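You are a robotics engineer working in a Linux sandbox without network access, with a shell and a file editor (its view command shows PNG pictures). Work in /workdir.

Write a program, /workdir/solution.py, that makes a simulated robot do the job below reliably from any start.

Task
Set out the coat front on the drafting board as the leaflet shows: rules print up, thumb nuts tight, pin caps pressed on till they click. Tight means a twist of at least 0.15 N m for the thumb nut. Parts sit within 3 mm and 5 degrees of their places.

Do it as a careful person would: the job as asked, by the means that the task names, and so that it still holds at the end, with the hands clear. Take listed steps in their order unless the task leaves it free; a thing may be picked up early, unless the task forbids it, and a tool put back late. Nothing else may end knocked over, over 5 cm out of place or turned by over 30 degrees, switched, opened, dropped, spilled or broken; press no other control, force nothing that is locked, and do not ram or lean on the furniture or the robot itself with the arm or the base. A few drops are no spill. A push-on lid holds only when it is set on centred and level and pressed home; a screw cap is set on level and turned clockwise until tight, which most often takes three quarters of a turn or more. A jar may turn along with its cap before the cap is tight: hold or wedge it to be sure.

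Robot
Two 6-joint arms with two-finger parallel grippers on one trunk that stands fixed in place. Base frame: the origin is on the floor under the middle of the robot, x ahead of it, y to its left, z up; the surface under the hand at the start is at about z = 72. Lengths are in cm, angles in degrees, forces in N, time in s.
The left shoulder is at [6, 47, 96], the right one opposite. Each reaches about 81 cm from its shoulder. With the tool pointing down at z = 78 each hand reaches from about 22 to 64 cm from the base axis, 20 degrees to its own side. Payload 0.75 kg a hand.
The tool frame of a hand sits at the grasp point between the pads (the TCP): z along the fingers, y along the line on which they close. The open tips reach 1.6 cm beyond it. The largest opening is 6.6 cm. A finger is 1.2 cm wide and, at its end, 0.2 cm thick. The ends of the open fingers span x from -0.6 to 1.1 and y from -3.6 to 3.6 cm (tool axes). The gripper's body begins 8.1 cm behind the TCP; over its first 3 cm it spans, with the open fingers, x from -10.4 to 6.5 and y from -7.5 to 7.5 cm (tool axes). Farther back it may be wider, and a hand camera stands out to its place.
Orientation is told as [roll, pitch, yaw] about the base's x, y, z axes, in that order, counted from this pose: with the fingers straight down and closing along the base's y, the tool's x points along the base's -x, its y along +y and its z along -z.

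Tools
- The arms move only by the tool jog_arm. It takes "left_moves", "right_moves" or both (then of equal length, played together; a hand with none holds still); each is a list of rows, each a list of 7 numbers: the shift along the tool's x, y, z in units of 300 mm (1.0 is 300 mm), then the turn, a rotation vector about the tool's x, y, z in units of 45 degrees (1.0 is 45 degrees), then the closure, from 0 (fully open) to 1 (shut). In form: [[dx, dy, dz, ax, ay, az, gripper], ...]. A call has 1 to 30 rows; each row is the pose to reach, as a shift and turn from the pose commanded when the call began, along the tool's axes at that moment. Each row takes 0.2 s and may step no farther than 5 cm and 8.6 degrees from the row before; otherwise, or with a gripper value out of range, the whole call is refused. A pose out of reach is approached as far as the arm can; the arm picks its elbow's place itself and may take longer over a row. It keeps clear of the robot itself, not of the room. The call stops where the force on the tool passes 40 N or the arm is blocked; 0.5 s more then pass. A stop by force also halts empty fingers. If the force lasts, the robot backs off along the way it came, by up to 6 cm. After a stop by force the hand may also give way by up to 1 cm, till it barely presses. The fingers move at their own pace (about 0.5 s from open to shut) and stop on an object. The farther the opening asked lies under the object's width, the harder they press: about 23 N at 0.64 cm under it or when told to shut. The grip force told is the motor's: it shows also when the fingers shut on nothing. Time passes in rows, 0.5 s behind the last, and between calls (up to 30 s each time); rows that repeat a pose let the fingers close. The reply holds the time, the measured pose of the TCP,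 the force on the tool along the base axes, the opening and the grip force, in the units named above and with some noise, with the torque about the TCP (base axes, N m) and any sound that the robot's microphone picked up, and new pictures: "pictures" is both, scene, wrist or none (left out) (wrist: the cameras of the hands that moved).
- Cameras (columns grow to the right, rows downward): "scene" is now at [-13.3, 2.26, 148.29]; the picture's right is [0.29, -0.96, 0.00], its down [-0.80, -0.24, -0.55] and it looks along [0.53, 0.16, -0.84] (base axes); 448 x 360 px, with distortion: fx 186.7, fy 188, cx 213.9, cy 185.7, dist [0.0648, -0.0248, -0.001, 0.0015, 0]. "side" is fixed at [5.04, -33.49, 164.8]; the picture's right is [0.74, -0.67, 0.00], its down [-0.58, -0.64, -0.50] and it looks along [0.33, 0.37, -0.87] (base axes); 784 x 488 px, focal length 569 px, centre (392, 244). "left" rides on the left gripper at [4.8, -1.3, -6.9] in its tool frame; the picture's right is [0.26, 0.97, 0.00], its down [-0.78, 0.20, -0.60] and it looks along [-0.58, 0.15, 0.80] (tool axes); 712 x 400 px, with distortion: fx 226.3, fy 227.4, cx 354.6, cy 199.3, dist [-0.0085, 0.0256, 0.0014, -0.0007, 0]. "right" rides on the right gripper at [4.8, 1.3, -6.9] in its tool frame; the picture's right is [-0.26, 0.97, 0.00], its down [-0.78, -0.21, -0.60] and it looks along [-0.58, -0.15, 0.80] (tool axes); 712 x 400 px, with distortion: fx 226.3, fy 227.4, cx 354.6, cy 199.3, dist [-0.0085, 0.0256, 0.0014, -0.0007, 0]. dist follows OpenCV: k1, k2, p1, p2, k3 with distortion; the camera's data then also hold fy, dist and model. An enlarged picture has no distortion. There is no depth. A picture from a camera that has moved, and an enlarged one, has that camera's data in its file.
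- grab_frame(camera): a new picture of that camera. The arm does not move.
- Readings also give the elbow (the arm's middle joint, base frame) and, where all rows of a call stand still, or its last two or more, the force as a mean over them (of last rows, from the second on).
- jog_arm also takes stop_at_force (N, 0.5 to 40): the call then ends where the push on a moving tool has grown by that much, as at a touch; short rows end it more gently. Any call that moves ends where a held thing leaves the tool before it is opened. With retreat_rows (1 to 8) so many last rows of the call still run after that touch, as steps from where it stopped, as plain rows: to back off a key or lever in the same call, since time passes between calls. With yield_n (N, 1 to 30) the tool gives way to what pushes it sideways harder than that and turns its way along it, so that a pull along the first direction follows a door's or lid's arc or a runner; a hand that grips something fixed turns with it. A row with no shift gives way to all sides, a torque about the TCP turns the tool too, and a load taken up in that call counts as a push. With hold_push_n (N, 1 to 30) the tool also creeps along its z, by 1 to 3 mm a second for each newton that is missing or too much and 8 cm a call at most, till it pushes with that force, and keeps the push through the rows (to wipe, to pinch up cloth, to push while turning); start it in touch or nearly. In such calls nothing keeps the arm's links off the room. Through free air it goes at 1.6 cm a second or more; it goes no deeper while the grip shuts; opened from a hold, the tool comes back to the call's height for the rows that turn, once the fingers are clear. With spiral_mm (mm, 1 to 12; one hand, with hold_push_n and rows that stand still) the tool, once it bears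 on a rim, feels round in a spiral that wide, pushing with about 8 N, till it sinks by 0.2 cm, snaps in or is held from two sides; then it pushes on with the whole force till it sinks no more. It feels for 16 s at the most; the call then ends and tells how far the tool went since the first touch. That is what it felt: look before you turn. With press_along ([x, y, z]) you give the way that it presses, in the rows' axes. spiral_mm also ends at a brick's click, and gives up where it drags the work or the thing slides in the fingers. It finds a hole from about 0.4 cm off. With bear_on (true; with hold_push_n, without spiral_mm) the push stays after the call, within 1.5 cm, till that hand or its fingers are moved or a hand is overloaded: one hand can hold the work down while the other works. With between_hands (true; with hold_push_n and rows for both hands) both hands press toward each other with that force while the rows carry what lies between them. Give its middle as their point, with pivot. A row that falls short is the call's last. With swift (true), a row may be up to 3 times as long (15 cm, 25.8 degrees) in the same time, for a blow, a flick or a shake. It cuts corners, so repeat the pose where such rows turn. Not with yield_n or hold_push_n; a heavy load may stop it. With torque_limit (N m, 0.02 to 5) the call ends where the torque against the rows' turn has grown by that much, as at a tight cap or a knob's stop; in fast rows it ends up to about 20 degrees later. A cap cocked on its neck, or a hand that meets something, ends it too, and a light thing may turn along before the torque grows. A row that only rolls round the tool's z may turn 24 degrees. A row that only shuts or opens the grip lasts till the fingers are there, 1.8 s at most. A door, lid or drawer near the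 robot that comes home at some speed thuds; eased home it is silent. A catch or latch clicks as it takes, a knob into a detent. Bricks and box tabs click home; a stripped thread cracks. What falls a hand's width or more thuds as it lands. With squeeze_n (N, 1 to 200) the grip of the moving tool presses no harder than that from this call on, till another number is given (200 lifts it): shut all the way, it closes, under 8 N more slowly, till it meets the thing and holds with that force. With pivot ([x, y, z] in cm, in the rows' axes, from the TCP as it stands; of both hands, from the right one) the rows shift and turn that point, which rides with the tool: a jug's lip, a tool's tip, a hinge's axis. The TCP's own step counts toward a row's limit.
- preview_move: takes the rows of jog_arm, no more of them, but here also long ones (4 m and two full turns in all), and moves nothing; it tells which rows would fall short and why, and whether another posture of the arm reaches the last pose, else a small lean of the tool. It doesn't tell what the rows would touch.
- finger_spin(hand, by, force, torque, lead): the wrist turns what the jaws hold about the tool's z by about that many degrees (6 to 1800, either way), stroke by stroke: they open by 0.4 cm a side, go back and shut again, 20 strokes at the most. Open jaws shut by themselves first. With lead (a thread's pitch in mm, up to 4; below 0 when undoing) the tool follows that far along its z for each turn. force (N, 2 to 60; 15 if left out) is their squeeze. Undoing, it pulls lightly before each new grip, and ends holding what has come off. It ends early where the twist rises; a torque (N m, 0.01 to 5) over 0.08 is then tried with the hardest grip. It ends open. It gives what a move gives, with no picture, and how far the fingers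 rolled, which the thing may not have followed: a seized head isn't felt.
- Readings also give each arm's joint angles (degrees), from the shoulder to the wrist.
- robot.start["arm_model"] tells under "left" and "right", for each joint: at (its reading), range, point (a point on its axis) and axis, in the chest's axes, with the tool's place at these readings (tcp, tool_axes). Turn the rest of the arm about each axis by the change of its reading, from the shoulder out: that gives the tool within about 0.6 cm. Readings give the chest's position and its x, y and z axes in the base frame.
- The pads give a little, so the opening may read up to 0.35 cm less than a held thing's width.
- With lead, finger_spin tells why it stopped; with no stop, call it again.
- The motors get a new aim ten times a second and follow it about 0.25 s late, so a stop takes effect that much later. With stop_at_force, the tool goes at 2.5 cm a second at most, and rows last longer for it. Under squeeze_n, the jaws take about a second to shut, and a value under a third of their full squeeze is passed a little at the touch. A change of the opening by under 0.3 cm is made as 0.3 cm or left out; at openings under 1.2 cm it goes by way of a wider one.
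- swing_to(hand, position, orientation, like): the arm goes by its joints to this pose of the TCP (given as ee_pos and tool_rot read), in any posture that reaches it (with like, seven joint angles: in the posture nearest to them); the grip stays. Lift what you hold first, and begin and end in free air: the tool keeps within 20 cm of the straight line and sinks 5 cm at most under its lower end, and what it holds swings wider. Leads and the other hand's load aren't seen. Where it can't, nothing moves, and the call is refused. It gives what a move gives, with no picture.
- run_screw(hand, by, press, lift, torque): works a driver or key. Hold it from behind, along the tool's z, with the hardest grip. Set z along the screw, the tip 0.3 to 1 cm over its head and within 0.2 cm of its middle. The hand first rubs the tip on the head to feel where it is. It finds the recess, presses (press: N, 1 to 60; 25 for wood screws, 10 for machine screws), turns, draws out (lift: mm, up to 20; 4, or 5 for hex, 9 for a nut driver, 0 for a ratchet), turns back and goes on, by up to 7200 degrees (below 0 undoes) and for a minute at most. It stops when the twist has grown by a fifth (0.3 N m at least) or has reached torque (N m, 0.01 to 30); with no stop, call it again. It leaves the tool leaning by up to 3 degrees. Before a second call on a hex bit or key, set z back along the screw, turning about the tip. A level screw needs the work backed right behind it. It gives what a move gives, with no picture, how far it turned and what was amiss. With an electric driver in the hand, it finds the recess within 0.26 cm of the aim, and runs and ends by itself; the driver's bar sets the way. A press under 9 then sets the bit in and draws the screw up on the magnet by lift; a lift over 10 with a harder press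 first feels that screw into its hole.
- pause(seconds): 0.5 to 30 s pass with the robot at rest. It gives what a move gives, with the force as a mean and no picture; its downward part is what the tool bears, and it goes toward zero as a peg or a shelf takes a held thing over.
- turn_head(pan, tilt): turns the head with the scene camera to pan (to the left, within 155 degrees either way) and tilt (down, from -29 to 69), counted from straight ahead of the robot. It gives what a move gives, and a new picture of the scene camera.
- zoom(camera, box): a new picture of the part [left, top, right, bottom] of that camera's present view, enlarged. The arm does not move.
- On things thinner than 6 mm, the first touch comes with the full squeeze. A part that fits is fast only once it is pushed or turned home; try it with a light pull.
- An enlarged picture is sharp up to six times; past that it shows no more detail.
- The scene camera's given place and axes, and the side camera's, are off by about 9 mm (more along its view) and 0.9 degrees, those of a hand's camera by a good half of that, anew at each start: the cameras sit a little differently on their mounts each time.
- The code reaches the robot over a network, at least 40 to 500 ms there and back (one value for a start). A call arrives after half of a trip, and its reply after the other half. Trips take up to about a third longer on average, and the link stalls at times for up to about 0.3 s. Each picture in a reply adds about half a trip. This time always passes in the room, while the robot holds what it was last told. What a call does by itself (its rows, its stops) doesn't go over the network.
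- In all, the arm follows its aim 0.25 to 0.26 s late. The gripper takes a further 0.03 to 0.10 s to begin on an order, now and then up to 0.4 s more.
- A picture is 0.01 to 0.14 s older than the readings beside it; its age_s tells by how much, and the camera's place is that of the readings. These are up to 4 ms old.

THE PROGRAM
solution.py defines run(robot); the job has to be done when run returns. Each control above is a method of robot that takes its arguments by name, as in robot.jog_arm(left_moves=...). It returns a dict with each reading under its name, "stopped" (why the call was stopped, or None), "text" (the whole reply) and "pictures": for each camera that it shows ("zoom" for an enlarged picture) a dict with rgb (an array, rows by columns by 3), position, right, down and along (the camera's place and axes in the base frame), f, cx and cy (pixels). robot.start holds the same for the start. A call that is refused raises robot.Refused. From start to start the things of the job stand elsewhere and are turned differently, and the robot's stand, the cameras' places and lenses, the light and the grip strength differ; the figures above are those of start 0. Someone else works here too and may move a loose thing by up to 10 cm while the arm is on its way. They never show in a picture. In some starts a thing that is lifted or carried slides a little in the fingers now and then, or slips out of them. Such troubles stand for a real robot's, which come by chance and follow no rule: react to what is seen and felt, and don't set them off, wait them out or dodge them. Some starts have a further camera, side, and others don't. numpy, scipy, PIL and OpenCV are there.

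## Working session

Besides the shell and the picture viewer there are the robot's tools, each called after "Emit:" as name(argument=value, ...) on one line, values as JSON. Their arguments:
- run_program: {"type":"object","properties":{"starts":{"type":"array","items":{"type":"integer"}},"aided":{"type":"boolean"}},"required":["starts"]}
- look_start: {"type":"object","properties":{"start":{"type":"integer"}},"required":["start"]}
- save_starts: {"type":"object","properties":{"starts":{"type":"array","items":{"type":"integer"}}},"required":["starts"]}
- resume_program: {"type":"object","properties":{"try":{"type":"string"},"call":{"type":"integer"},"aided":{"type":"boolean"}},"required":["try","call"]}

Start 0 reads:
time: 0.0
left_ee_pos: [35.06, 3.85, 101.94]
left_tool_rot: [1.2, 0.8, -0.3]
left_contact_force: [0.2, 0.1, 0.5]
left_ft_torque: [-0.03, 0.01, 0.0]
left_opening: 6.6
left_grasp_force: 0.0
left_joint angles: [56.1, 37.8, 0.0, 41.0, 0.0, 102.7, 55.7]
left_elbow: [18.89, 27.81, 116.09]
right_ee_pos: [38.99, -28.36, 99.63]
right_tool_rot: [-0.6, 1.0, 0.2]
right_contact_force: [0.0, -0.1, 0.1]
right_ft_torque: [-0.04, 0.05, 0.03]
right_opening: 6.6
right_grasp_force: 0.1
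right_joint angles: [29.5, 5.6, 0.0, 95.4, 0.0, 80.3, 29.2]
right_elbow: [13.69, -42.6, 125.29]
chest position: [0.0, 0.01, 95.99]
chest axes: [[1.0, 0.0, 0.0], [0.0, 1.0, 0.0], [0.0, 0.0, 1.0]]
head pan, tilt: [17.0, 56.6]
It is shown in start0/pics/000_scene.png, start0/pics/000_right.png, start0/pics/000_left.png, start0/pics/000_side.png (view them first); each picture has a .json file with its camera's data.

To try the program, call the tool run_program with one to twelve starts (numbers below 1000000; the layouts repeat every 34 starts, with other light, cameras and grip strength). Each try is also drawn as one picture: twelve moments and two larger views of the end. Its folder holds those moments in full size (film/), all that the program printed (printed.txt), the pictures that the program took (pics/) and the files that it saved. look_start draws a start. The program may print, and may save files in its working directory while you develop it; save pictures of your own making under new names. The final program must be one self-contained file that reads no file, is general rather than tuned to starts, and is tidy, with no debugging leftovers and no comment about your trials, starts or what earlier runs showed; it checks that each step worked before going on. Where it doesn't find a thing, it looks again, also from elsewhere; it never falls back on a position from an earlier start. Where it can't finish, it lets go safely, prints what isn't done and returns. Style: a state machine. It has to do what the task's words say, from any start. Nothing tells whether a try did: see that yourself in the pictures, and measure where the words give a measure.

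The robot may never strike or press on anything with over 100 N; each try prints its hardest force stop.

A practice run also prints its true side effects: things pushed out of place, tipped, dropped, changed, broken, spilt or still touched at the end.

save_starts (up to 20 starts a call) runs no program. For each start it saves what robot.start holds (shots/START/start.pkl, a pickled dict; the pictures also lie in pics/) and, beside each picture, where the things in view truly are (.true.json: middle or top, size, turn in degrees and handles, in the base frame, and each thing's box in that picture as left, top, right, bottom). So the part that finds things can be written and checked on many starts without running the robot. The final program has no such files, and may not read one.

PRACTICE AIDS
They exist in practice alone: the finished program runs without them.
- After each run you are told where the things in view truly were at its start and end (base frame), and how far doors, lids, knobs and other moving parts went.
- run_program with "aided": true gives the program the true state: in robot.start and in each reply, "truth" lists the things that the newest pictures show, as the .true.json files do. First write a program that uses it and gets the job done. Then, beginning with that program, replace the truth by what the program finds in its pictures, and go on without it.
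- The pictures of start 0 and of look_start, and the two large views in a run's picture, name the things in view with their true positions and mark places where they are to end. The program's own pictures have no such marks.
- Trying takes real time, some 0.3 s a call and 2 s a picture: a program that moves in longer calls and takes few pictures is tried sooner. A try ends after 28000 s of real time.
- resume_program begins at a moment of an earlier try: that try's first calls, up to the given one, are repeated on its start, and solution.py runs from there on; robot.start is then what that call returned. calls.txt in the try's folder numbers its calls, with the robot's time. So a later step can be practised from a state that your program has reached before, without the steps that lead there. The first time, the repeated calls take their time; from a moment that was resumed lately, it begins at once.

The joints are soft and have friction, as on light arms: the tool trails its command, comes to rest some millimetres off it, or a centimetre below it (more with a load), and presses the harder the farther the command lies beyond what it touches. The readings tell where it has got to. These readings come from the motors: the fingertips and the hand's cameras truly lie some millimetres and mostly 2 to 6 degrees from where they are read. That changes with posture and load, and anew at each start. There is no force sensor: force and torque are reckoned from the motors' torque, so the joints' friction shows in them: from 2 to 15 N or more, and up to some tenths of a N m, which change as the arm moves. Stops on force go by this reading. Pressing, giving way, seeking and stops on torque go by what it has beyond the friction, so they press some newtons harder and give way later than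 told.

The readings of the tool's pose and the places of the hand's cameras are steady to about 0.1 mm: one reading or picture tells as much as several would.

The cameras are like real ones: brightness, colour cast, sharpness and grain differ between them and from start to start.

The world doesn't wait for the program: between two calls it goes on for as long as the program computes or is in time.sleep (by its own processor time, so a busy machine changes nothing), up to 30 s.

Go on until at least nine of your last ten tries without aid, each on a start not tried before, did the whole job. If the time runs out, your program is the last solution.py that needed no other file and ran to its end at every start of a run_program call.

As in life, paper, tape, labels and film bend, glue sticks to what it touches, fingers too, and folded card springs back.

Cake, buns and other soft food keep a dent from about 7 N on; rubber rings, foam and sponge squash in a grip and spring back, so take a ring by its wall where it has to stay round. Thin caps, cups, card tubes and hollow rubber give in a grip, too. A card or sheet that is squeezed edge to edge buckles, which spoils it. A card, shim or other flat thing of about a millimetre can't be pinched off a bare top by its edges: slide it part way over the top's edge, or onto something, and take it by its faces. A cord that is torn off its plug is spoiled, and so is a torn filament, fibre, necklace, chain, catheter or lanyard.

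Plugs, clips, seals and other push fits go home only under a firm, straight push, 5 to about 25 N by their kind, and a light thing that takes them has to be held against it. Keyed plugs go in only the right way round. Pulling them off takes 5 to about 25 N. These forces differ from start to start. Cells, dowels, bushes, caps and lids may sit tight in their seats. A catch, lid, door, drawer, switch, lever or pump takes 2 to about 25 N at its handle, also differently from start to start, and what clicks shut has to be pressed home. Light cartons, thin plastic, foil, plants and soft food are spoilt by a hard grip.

```bash
cd /workdir; ls -laR . | head -60; for f in start0/pics/*.json; do echo $f; cat $f; echo; done; nproc; free -g; python3 -V; pip list 2>/dev/null
```

```text
.:
total 16
drwxr-xr-x  4 agent agent 4096 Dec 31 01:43 .
drwxr-xr-x 22 root  root  4096 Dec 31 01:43 ..
drwxr-xr-x  2 agent agent 4096 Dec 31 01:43 pics
drwxr-xr-x  3 agent agent 4096 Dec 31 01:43 start0

./pics:
total 8
drwxr-xr-x 2 agent agent 4096 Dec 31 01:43 .
drwxr-xr-x 4 agent agent 4096 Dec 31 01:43 ..

./start0:
total 12
drwxr-xr-x 3 agent agent 4096 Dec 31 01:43 .
drwxr-xr-x 4 agent agent 4096 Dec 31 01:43 ..
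drwxr-xr-x 2 agent agent 4096 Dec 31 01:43 pics

./start0/pics:
total 1708
drwxr-xr-x 2 agent agent   4096 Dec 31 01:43 .
drwxr-xr-x 3 agent agent   4096 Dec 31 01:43 ..
-rw-r--r-- 1 agent agent    274 Jan  1  1970 000_left.json
-rw-r--r-- 1 agent agent 449857 Jan  1  1970 000_left.png
-rw-r--r-- 1 agent agent    278 Jan  1  1970 000_right.json
-rw-r--r-- 1 agent agent 389348 Jan  1  1970 000_right.png
-rw-r--r-- 1 agent agent    273 Jan  1  1970 000_scene.json
-rw-r--r-- 1 agent agent 264971 Jan  1  1970 000_scene.png
-rw-r--r-- 1 agent agent    193 Jan  1  1970 000_side.json
-rw-r--r-- 1 agent agent 613897 Jan  1  1970 000_side.png
start0/pics/000_left.json
{"position": [30.38, 2.52, 108.92], "right": [-0.2495, 0.9681, 0.0246], "down": [0.7852, 0.1873, 0.5903], "along": [0.5668, 0.1666, -0.8068], "f": 226.3, "cx": 354.6, "cy": 199.3, "fy": 227.4, "dist": [-0.0085, 0.0256, 0.0014, -0.0007, 0], "model": "radial", "age_s": 0.043}
start0/pics/000_right.json
{"position": [34.29, -27.12, 106.58], "right": [0.2522, 0.9675, -0.0128], "down": [0.7866, -0.1973, 0.5851], "along": [0.5636, -0.1577, -0.8108], "f": 226.3, "cx": 354.6, "cy": 199.3, "fy": 227.4, "dist": [-0.0085, 0.0256, 0.0014, -0.0007, 0], "model": "radial", "age_s": 0.037}
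start0/pics/000_scene.json
{"position": [-13.3, 2.26, 148.29], "right": [0.2926, -0.9562, 0.0], "down": [-0.7987, -0.2444, -0.5499], "along": [0.5258, 0.1609, -0.8352], "f": 186.7, "cx": 213.9, "cy": 185.7, "fy": 188.0, "dist": [0.0648, -0.0248, -0.001, 0.0015, 0], "model": "radial", "age_s": 0.044}
start0/pics/000_side.json
{"position": [5.04, -33.49, 164.8], "right": [0.7413, -0.6711, 0.0], "down": [-0.583, -0.644, -0.4955], "along": [0.3325, 0.3673, -0.8686], "f": 569.4, "cx": 392.0, "cy": 244.0, "age_s": 0.013}
2
               total        used        free      shared  buff/cache   available
Mem:               3           0           3           0           0           3
Swap:              0           0           0
Python 3.13.15
```

View /workdir/start0/pics/000_scene.png

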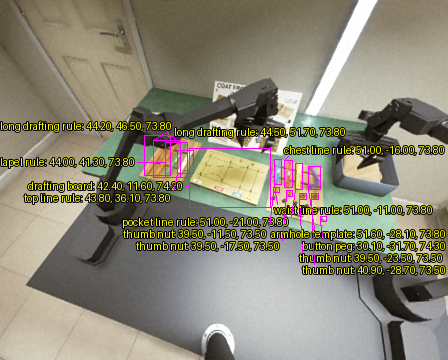

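View /workdir/start0/pics/000_side.png

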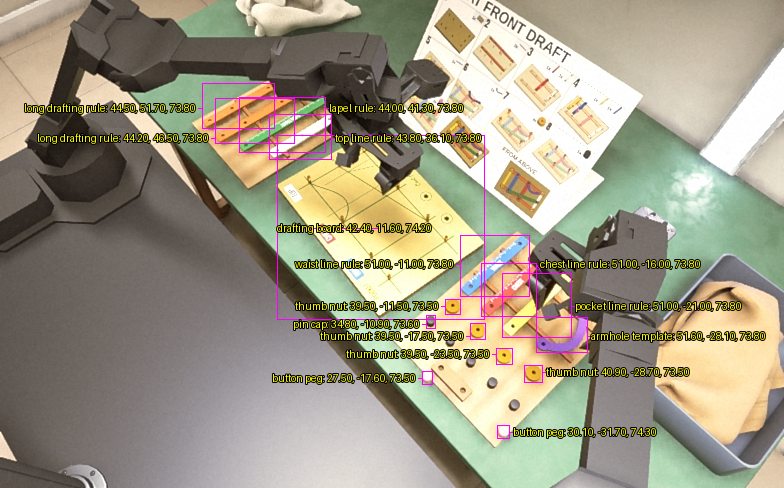

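View /workdir/start0/pics/000_left.png

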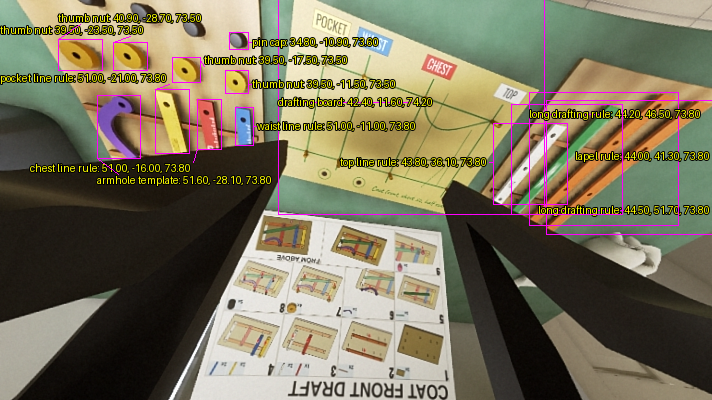

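View /workdir/start0/pics/000_right.png

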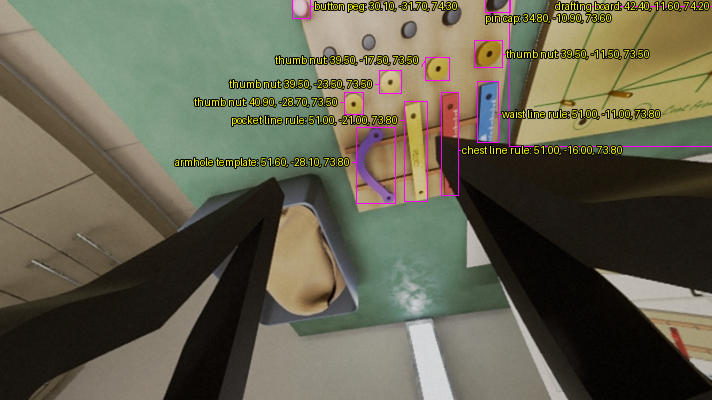

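Emit:
save_starts(starts=[0,1,2,3,4,5,6,7,8,9,10,11,12,13,14,15,16,17,18,19])

```text
shots/0: start.pkl, pics/000_scene.true.json, pics/000_right.true.json, pics/000_left.true.json, pics/000_side.true.json
shots/1: start.pkl, pics/000_scene.true.json, pics/000_right.true.json, pics/000_left.true.json, pics/000_side.true.json
shots/2: start.pkl, pics/000_scene.true.json, pics/000_right.true.json, pics/000_left.true.json, pics/000_side.true.json
shots/3: start.pkl, pics/000_scene.true.json, pics/000_right.true.json, pics/000_left.true.json, pics/000_side.true.json
shots/4: start.pkl, pics/000_scene.true.json, pics/000_right.true.json, pics/000_left.true.json, pics/000_side.true.json
shots/5: start.pkl, pics/000_scene.true.json, pics/000_right.true.json, pics/000_left.true.json, pics/000_side.true.json
shots/6: start.pkl, pics/000_scene.true.json, pics/000_right.true.json, pics/000_left.true.json, pics/000_side.true.json
shots/7: start.pkl, pics/000_scene.true.json, pics/000_right.true.json, pics/000_left.true.json, pics/000_side.true.json
shots/8: start.pkl, pics/000_scene.true.json, pics/000_right.true.json, pics/000_left.true.json, pics/000_side.true.json
shots/9: start.pkl, pics/000_scene.true.json, pics/000_right.true.json, pics/000_left.true.json, pics/000_side.true.json
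shots/10: start.pkl, pics/000_scene.true.json, pics/000_right.true.json, pics/000_left.true.json, pics/000_side.true.json
shots/11: start.pkl, pics/000_scene.true.json, pics/000_right.true.json, pics/000_left.true.json, pics/000_side.true.json
shots/12: start.pkl, pics/000_scene.true.json, pics/000_right.true.json, pics/000_left.true.json, pics/000_side.true.json
shots/13: start.pkl, pics/000_scene.true.json, pics/000_right.true.json, pics/000_left.true.json, pics/000_side.true.json
shots/14: start.pkl, pics/000_scene.true.json, pics/000_right.true.json, pics/000_left.true.json, pics/000_side.true.json
shots/15: start.pkl, pics/000_scene.true.json, pics/000_right.true.json, pics/000_left.true.json, pics/000_side.true.json
shots/16: start.pkl, pics/000_scene.true.json, pics/000_right.true.json, pics/000_left.true.json, pics/000_side.true.json
shots/17: start.pkl, pics/000_scene.true.json, pics/000_right.true.json, pics/000_left.true.json, pics/000_side.true.json
shots/18: start.pkl, pics/000_scene.true.json, pics/000_right.true.json, pics/000_left.true.json, pics/000_side.true.json
shots/19: start.pkl, pics/000_scene.true.json, pics/000_right.true.json, pics/000_left.true.json, pics/000_side.true.json
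```

Emit:
look_start(start=1)

```text
time: 0.0
left_ee_pos: [33.92, 9.95, 101.3]
left_tool_rot: [1.1, 0.8, -0.2]
left_contact_force: [0.9, -0.2, 0.1]
left_ft_torque: [-0.03, -0.01, 0.02]
left_opening: 6.59
left_grasp_force: 0.1
left_joint angles: [53.0, 22.3, 0.0, 68.2, 0.1, 90.9, 52.7]
left_elbow: [16.19, 33.5, 121.51]
right_ee_pos: [36.47, -20.35, 102.27]
right_tool_rot: [-0.8, 1.0, 0.2]
right_contact_force: [0.6, 0.5, -0.6]
right_ft_torque: [0.0, -0.01, 0.01]
right_opening: 6.59
right_grasp_force: 0.1
right_joint angles: [41.2, 9.9, 0.0, 84.5, 0.0, 86.9, 40.9]
right_elbow: [14.31, -39.69, 124.5]
chest position: [-0.01, -0.01, 96.0]
chest axes: [[1.0, 0.0, 0.0], [0.0, 1.0, 0.0], [0.0, 0.0, 1.0]]
head pan, tilt: [8.0, 53.0]
pictures: runs/002_start1/pics/000_scene.png, runs/002_start1/pics/000_right.png, runs/002_start1/pics/000_left.png, runs/002_start1/pics/000_side.png
```

```bash
cd /workdir; cat shots/0/pics/000_scene.true.json; echo; cat shots/0/pics/000_side.true.json | head -c 1500; python3 -c "
import pickle
d=pickle.load(open('shots/0/start.pkl','rb'))
for k,v in d.items():
    if k!='pictures': print(k,repr(v))
for k,v in d['pictures'].items(): print(k,{a:(b if a!='rgb' else b.shape) for a,b in v.items()})
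import numpy,scipy,cv2;print(numpy.__version__,scipy.__version__,cv2.__version__)
"; ls shots/*/pics | head -30; which gcc g++ cc; python3 -c "import matplotlib"; python3 -c "import torch"; python3 -c "import sklearn"
```

```text
{"time_s": 0.0, "things": [{"name": "drafting board", "centre": [42.4, 11.6, 74.2], "size": [34.0, 24.0, 4.3], "yaw": 85.0, "tilt": 0, "foot_top_z": [72.0, 76.3], "box": [189, 148, 270, 207]}, {"name": "long drafting rule", "centre": [44.5, 51.7, 73.8], "size": [28.8, 2.0, 0.5], "yaw": -2.0, "tilt": 0, "foot_top_z": [73.6, 74.1], "box": [144, 135, 170, 175]}, {"name": "long drafting rule", "centre": [44.2, 46.5, 73.8], "size": [28.8, 2.0, 0.5], "yaw": -2.0, "tilt": 0, "foot_top_z": [73.6, 74.1], "box": [153, 140, 180, 177]}, {"name": "top line rule", "centre": [43.8, 36.1, 73.8], "size": [16.2, 2.0, 0.5], "yaw": -2.0, "tilt": 0, "foot_top_z": [73.6, 74.1], "box": [177, 150, 193, 173]}, {"name": "chest line rule", "centre": [51.0, -16.0, 73.8], "size": [16.2, 2.0, 0.5], "yaw": 0.0, "tilt": 0, "foot_top_z": [73.6, 74.1], "box": [284, 160, 292, 187]}, {"name": "waist line rule", "centre": [51.0, -11.0, 73.8], "size": [16.2, 2.0, 0.5], "yaw": 0.0, "tilt": 0, "foot_top_z": [73.6, 74.1], "box": [274, 159, 281, 184]}, {"name": "pocket line rule", "centre": [51.0, -21.0, 73.8], "size": [16.2, 2.0, 0.5], "yaw": 0.0, "tilt": 0, "foot_top_z": [73.6, 74.1], "box": [295, 163, 302, 189]}, {"name": "lapel rule", "centre": [44.0, 41.3, 73.8], "size": [23.9, 2.0, 0.5], "yaw": -2.0, "tilt": 0, "foot_top_z": [73.6, 74.1], "box": [165, 142, 187, 177]}, {"name": "armhole template", "centre": [51.6, -28.1, 73.8], "size": [13.5, 5.1, 0.5], "yaw": 0.0, "tilt": 0, "foot_top_z": [73.6, 74.1], "box": [308, 166, 320, 189]}, {"name": "button peg", "centre": [30.1, -31.7, 74.3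], "size": [1.6, 1.6, 3.0], "yaw": 168.0, "tilt": 0, "foot_top_z": [72.8, 75.8], "box": [320, 216, 326, 221]}, {"name": "button peg", "centre": [27.5, -17.6, 73.5], "size": [1.6, 1.6, 3.0], "yaw": 36.0, "tilt": 0, "foot_top_z": [72.0, 75.0]}, {"name": "thumb nut", "centre": [39.5, -11.5, 73.5], "size": [2.6, 2.6, 1.5], "yaw": 90.0, "tilt": 0, "foot_top_z": [72.8, 74.3], "box": [273, 187, 279, 192]}, {"name": "thumb nut", "centre": [39.5, -17.5, 73.5], "size": [2.6, 2.6, 1.5], "yaw": 90.0, "tilt": 0, "foot_top_z": [72.8, 74.3], "box": [286, 190, 292, 196]}, {"name": "thumb nut", "centre": [39.5, -23.5, 73.5], "size": [2.6, 2.6, 1.5], "yaw": 90.0, "tilt": 0, "foot_top_z": [72.8, 74.3], "box": [299, 193, 306, 199]}, {"name": "thumb nut", "centre": [40.9, -28.7, 73.5], "size": [2.6, 2.6, 1.5], "yaw": -175.0, "tilt": 0, "foot_top_z": [72.8, 74.3], "box": [311, 193, 318, 199]}, {"name": "pin cap", "centre": [34.8, -10.9, 73.6], "size": [1.6, 1.6, 1.7], "yaw": 90.0, "tilt": 0, "foot_top_z": [72.8, 74.5]}]}
{"time_s": 0.0, "things": [{"name": "drafting board", "centre": [42.4, 11.6, 74.2], "size": [34.0, 24.0, 4.3], "yaw": 85.0, "tilt": 0, "foot_top_z": [72.0, 76.3], "box": [277, 135, 484, 319]}, {"name": "long drafting rule", "centre": [44.5, 51.7, 73.8], "size": [28.8, 2.0, 0.5], "yaw": -2.0, "tilt": 0, "foot_top_z": [73.6, 74.1], "box": [202, 83, 274, 128]}, {"name": "long drafting rule", "centre": [44.2, 46.5, 73.8], "size": [28.8, 2.0, 0.5], "yaw": -2.0, "tilt": 0, "foot_top_z": [73.6, 74.1], "box": [215, 98, 294, 143]}, {"name": "top line rule", "centre": [43.8, 36.1, 73.8], "size": [16.2, 2.0, 0.5], "yaw": -2.0, "tilt": 0, "foot_top_z": [73.6, 74.1], "box": [269, 114, 331, 159]}, {"name": "chest line rule", "centre": [51.0, -16.0, 73.8], "size": [16.2, 2.0, 0.5], "yaw": 0.0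, "tilt": 0, "foot_top_z": [73.6, 74.1], "box": [481, 263, 536, 316]}, {"name": "waist line rule", "centre": [51.0, -11.0, 73.8], "size": [16.2, 2.0, 0.5], "yaw": 0.0, "tilt": 0, "foot_top_z": [73.6, 74.1], "box": [460, 235, 529, 296]}, {"name": "pocket line rule", "centre": [51.0, -21.0, 73.8], "size": [16.2, 2.0, 0.5], "yaw": 0.0, "tilt": 0, "foot_top_z": [73.6, 74.1], "box": [502, 273, 571, 337]}, {"name": "lapel rule", "centre": [44.0, 41.3, 73.8], "size": [23.9, 2.0, 0.5], "yaw": -2.0, "tilt": 0, "foot_top_z": [73.6, 74.1], "box": [239, 97, 325, 152]}, {"name": "armhole template", "centre": [51.6, -28.1, 73.8], "size": [13.5, 5.1, 0.5], "yaw": 0.0, "tilt": 0, "foot_top_z": [73.6, 74.1], "box": [536stopped None
text 'time: 0.0\nleft_ee_pos: [35.06, 3.85, 101.94]\nleft_tool_rot: [1.2, 0.8, -0.3]\nleft_contact_force: [0.2, 0.1, 0.5]\nleft_ft_torque: [-0.03, 0.01, 0.0]\nleft_opening: 6.6\nleft_grasp_force: 0.0\nleft_joint angles: [56.1, 37.8, 0.0, 41.0, 0.0, 102.7, 55.7]\nleft_elbow: [18.89, 27.81, 116.09]\nright_ee_pos: [38.99, -28.36, 99.63]\nright_tool_rot: [-0.6, 1.0, 0.2]\nright_contact_force: [0.0, -0.1, 0.1]\nright_ft_torque: [-0.04, 0.05, 0.03]\nright_opening: 6.6\nright_grasp_force: 0.1\nright_joint angles: [29.5, 5.6, 0.0, 95.4, 0.0, 80.3, 29.2]\nright_elbow: [13.69, -42.6, 125.29]\nchest position: [0.0, 0.01, 95.99]\nchest axes: [[1.0, 0.0, 0.0], [0.0, 1.0, 0.0], [0.0, 0.0, 1.0]]\nhead pan, tilt: [17.0, 56.6]'
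time 0.0
left_ee_pos [35.06, 3.85, 101.94]
left_tool_rot [1.2, 0.8, -0.3]
left_contact_force [0.2, 0.1, 0.5]
left_ft_torque [-0.03, 0.01, 0.0]
left_opening 6.6
left_grasp_force 0.0
left_joint angles [56.1, 37.8, 0.0, 41.0, 0.0, 102.7, 55.7]
left_elbow [18.89, 27.81, 116.09]
right_ee_pos [38.99, -28.36, 99.63]
right_tool_rot [-0.6, 1.0, 0.2]
right_contact_force [0.0, -0.1, 0.1]
right_ft_torque [-0.04, 0.05, 0.03]
right_opening 6.6
right_grasp_force 0.1
right_joint angles [29.5, 5.6, 0.0, 95.4, 0.0, 80.3, 29.2]
right_elbow [13.69, -42.6, 125.29]
chest position [0.0, 0.01, 95.99]
chest axes [[1.0, 0.0, 0.0], [0.0, 1.0, 0.0], [0.0, 0.0, 1.0]]
head pan, tilt [17.0, 56.6]
arm_model {'left': {'at': [56.05, 37.79, 0.0, 40.99, 0.02, 102.66, 55.66], 'range': [[-175.0, 175.0], [-104.0, 70.0], [0.0, 0.0], [2.0, 178.0], [-175.0, 175.0], [-105.0, 126.0], [-175.0, 175.0]], 'point': [[6.0, 47.0, -4.8], [6.0, 47.0, 0.0], [6.0, 47.0, 0.0], [18.89, 27.85, 20.06], [29.85, 11.57, 23.95], [35.33, 3.43, 25.89], [35.18, 3.65, 15.42]], 'axis': [[0.0, 0.0, -1.0], [0.8296, 0.5584, 0.0], [0.0, 0.0, 0.0], [0.8296, 0.5584, 0.0], [-0.5478, 0.8137, -0.1945], [0.8296, 0.5584, -0.0003], [0.0143, -0.0207, 0.9997]], 'slides': [False, False, False, False, False, False, False], 'tcp': [35.05, 3.85, 5.93], 'tool_axes': [[-0.9999, 0.0061, 0.0136], [0.0063, 0.9998, 0.0206], [-0.0135, 0.0207, -0.9997]]}, 'right': {'at': [29.5, 5.57, 0.0, 95.36, -0.02, 80.26, 29.22], 'range': [[-175.0, 175.0], [-104.0, 70.0], [0.0, 0.0], [2.0, 178.0], [-175.0, 175.0], [-105.0, 126.0], [-175.0, 175.0]], 'point': [[6.0, -47.0, -4.81], [6.0, -47.0, 0.0], [6.0, -47.0, 0.0], [13.69, -42.65, 29.28], [30.78, -32.98, 25.49], [39.33, -28.14, 23.59], [39.14, -28.25, 13.12]], 'axis': [[0.0, 0.0, 1.0], [-0.4924, 0.8704, 0.0], [0.0, 0.0, 0.0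], [-0.4924, 0.8704, 0.0], [0.8546, 0.4835, -0.1895], [-0.4925, 0.8703, -0.0003], [-0.0179, -0.0105, -0.9998]], 'slides': [False, False, False, False, False, False, False], 'tcp': [38.98, -28.35, 3.62], 'tool_axes': [[-0.9998, -0.004, 0.0172], [-0.0042, 0.9999, -0.0104], [-0.0171, -0.0105, -0.9998]]}}
scene {'position': array([-13.3 ,   2.26, 148.29]), 'right': array([ 0.2926, -0.9562,  0.    ]), 'down': array([-0.7987, -0.2444, -0.5499]), 'along': array([ 0.5258,  0.1609, -0.8352]), 'f': 186.7, 'cx': 213.9, 'cy': 185.7, 'fy': 188.0, 'dist': array([ 0.0648, -0.0248, -0.001 ,  0.0015,  0.    ]), 'model': 'radial', 'age_s': 0.044, 'rgb': (360, 448, 3)}
right {'position': array([ 34.29, -27.12, 106.58]), 'right': array([ 0.2522,  0.9675, -0.0128]), 'down': array([ 0.7866, -0.1973,  0.5851]), 'along': array([ 0.5636, -0.1577, -0.8108]), 'f': 226.3, 'cx': 354.6, 'cy': 199.3, 'fy': 227.4, 'dist': array([-0.0085,  0.0256,  0.0014, -0.0007,  0.    ]), 'model': 'radial', 'age_s': 0.037, 'rgb': (400, 712, 3)}
left {'position': array([ 30.38,   2.52, 108.92]), 'right': array([-0.2495,  0.9681,  0.0246]), 'down': array([0.7852, 0.1873, 0.5903]), 'along': array([ 0.5668,  0.1666, -0.8068]), 'f': 226.3, 'cx': 354.6, 'cy': 199.3, 'fy': 227.4, 'dist': array([-0.0085,  0.0256,  0.0014, -0.0007,  0.    ]), 'model': 'radial', 'age_s': 0.043, 'rgb': (400, 712, 3)}
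side {'position': array([  5.04, -33.49, 164.8 ]), 'right': array([ 0.7413, -0.6711,  0.    ]), 'down': array([-0.583 , -0.644 , -0.4955]), 'along': array([ 0.3325,  0.3673, -0.8686]), 'f': 569.4, 'cx': 392.0, 'cy': 244.0, 'age_s': 0.013, 'rgb': (488, 784, 3)}
2.3.5 1.16.1 4.12.0
shots/0/pics:
000_left.json
000_left.png
000_left.true.json
000_right.json
000_right.png
000_right.true.json
000_scene.json
000_scene.png
000_scene.true.json
000_side.json
000_side.png
000_side.true.json

shots/1/pics:
000_left.json
000_left.png
000_left.true.json
000_right.json
000_right.png
000_right.true.json
000_scene.json
000_scene.png
000_scene.true.json
000_side.json
000_side.png
000_side.true.json

shots/10/pics:
000_left.jsonwhich: no gcc in (/usr/local/sbin:/usr/local/bin:/usr/sbin:/usr/bin:/sbin:/bin)
which: no g++ in (/usr/local/sbin:/usr/local/bin:/usr/sbin:/usr/bin:/sbin:/bin)
which: no cc in (/usr/local/sbin:/usr/local/bin:/usr/sbin:/usr/bin:/sbin:/bin)
Traceback (most recent call last):
  File "<string>", line 1, in <module>
    import matplotlib
ModuleNotFoundError: No module named 'matplotlib'
Traceback (most recent call last):
  File "<string>", line 1, in <module>
    import torch
ModuleNotFoundError: No module named 'torch'
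Traceback (most recent call last):
  File "<string>", line 1, in <module>
    import sklearn
ModuleNotFoundError: No module named 'sklearn'
```

View /workdir/runs/002_start1/pics/000_side.png

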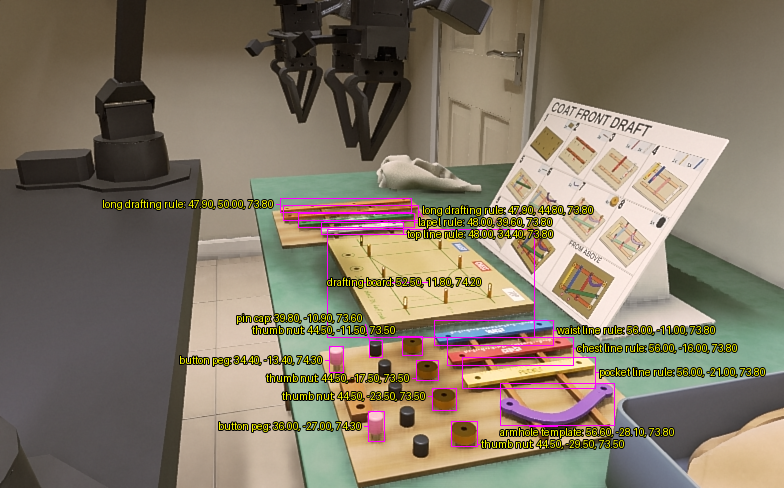

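View /workdir/shots/0/pics/000_side.png

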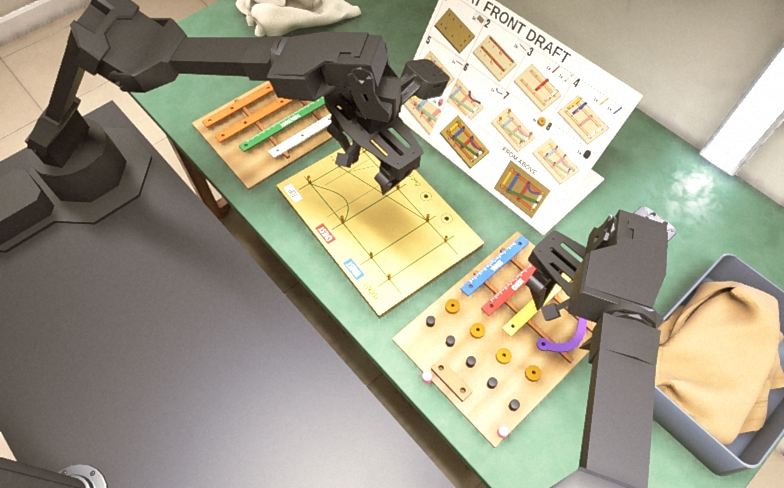

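Emit:
save_starts(starts=[20,21,22,23,24,25,26,27,28,29,30,31,32,33])

```text
shots/20: start.pkl, pics/000_scene.true.json, pics/000_right.true.json, pics/000_left.true.json, pics/000_side.true.json
shots/21: start.pkl, pics/000_scene.true.json, pics/000_right.true.json, pics/000_left.true.json, pics/000_side.true.json
shots/22: start.pkl, pics/000_scene.true.json, pics/000_right.true.json, pics/000_left.true.json, pics/000_side.true.json
shots/23: start.pkl, pics/000_scene.true.json, pics/000_right.true.json, pics/000_left.true.json, pics/000_side.true.json
shots/24: start.pkl, pics/000_scene.true.json, pics/000_right.true.json, pics/000_left.true.json, pics/000_side.true.json
shots/25: start.pkl, pics/000_scene.true.json, pics/000_right.true.json, pics/000_left.true.json, pics/000_side.true.json
shots/26: start.pkl, pics/000_scene.true.json, pics/000_right.true.json, pics/000_left.true.json, pics/000_side.true.json
shots/27: start.pkl, pics/000_scene.true.json, pics/000_right.true.json, pics/000_left.true.json, pics/000_side.true.json
shots/28: start.pkl, pics/000_scene.true.json, pics/000_right.true.json, pics/000_left.true.json, pics/000_side.true.json
shots/29: start.pkl, pics/000_scene.true.json, pics/000_right.true.json, pics/000_left.true.json, pics/000_side.true.json
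shots/30: start.pkl, pics/000_scene.true.json, pics/000_right.true.json, pics/000_left.true.json, pics/000_side.true.json
shots/31: start.pkl, pics/000_scene.true.json, pics/000_right.true.json, pics/000_left.true.json, pics/000_side.true.json
shots/32: start.pkl, pics/000_scene.true.json, pics/000_right.true.json, pics/000_left.true.json, pics/000_side.true.json
shots/33: start.pkl, pics/000_scene.true.json, pics/000_right.true.json, pics/000_left.true.json, pics/000_side.true.json
```

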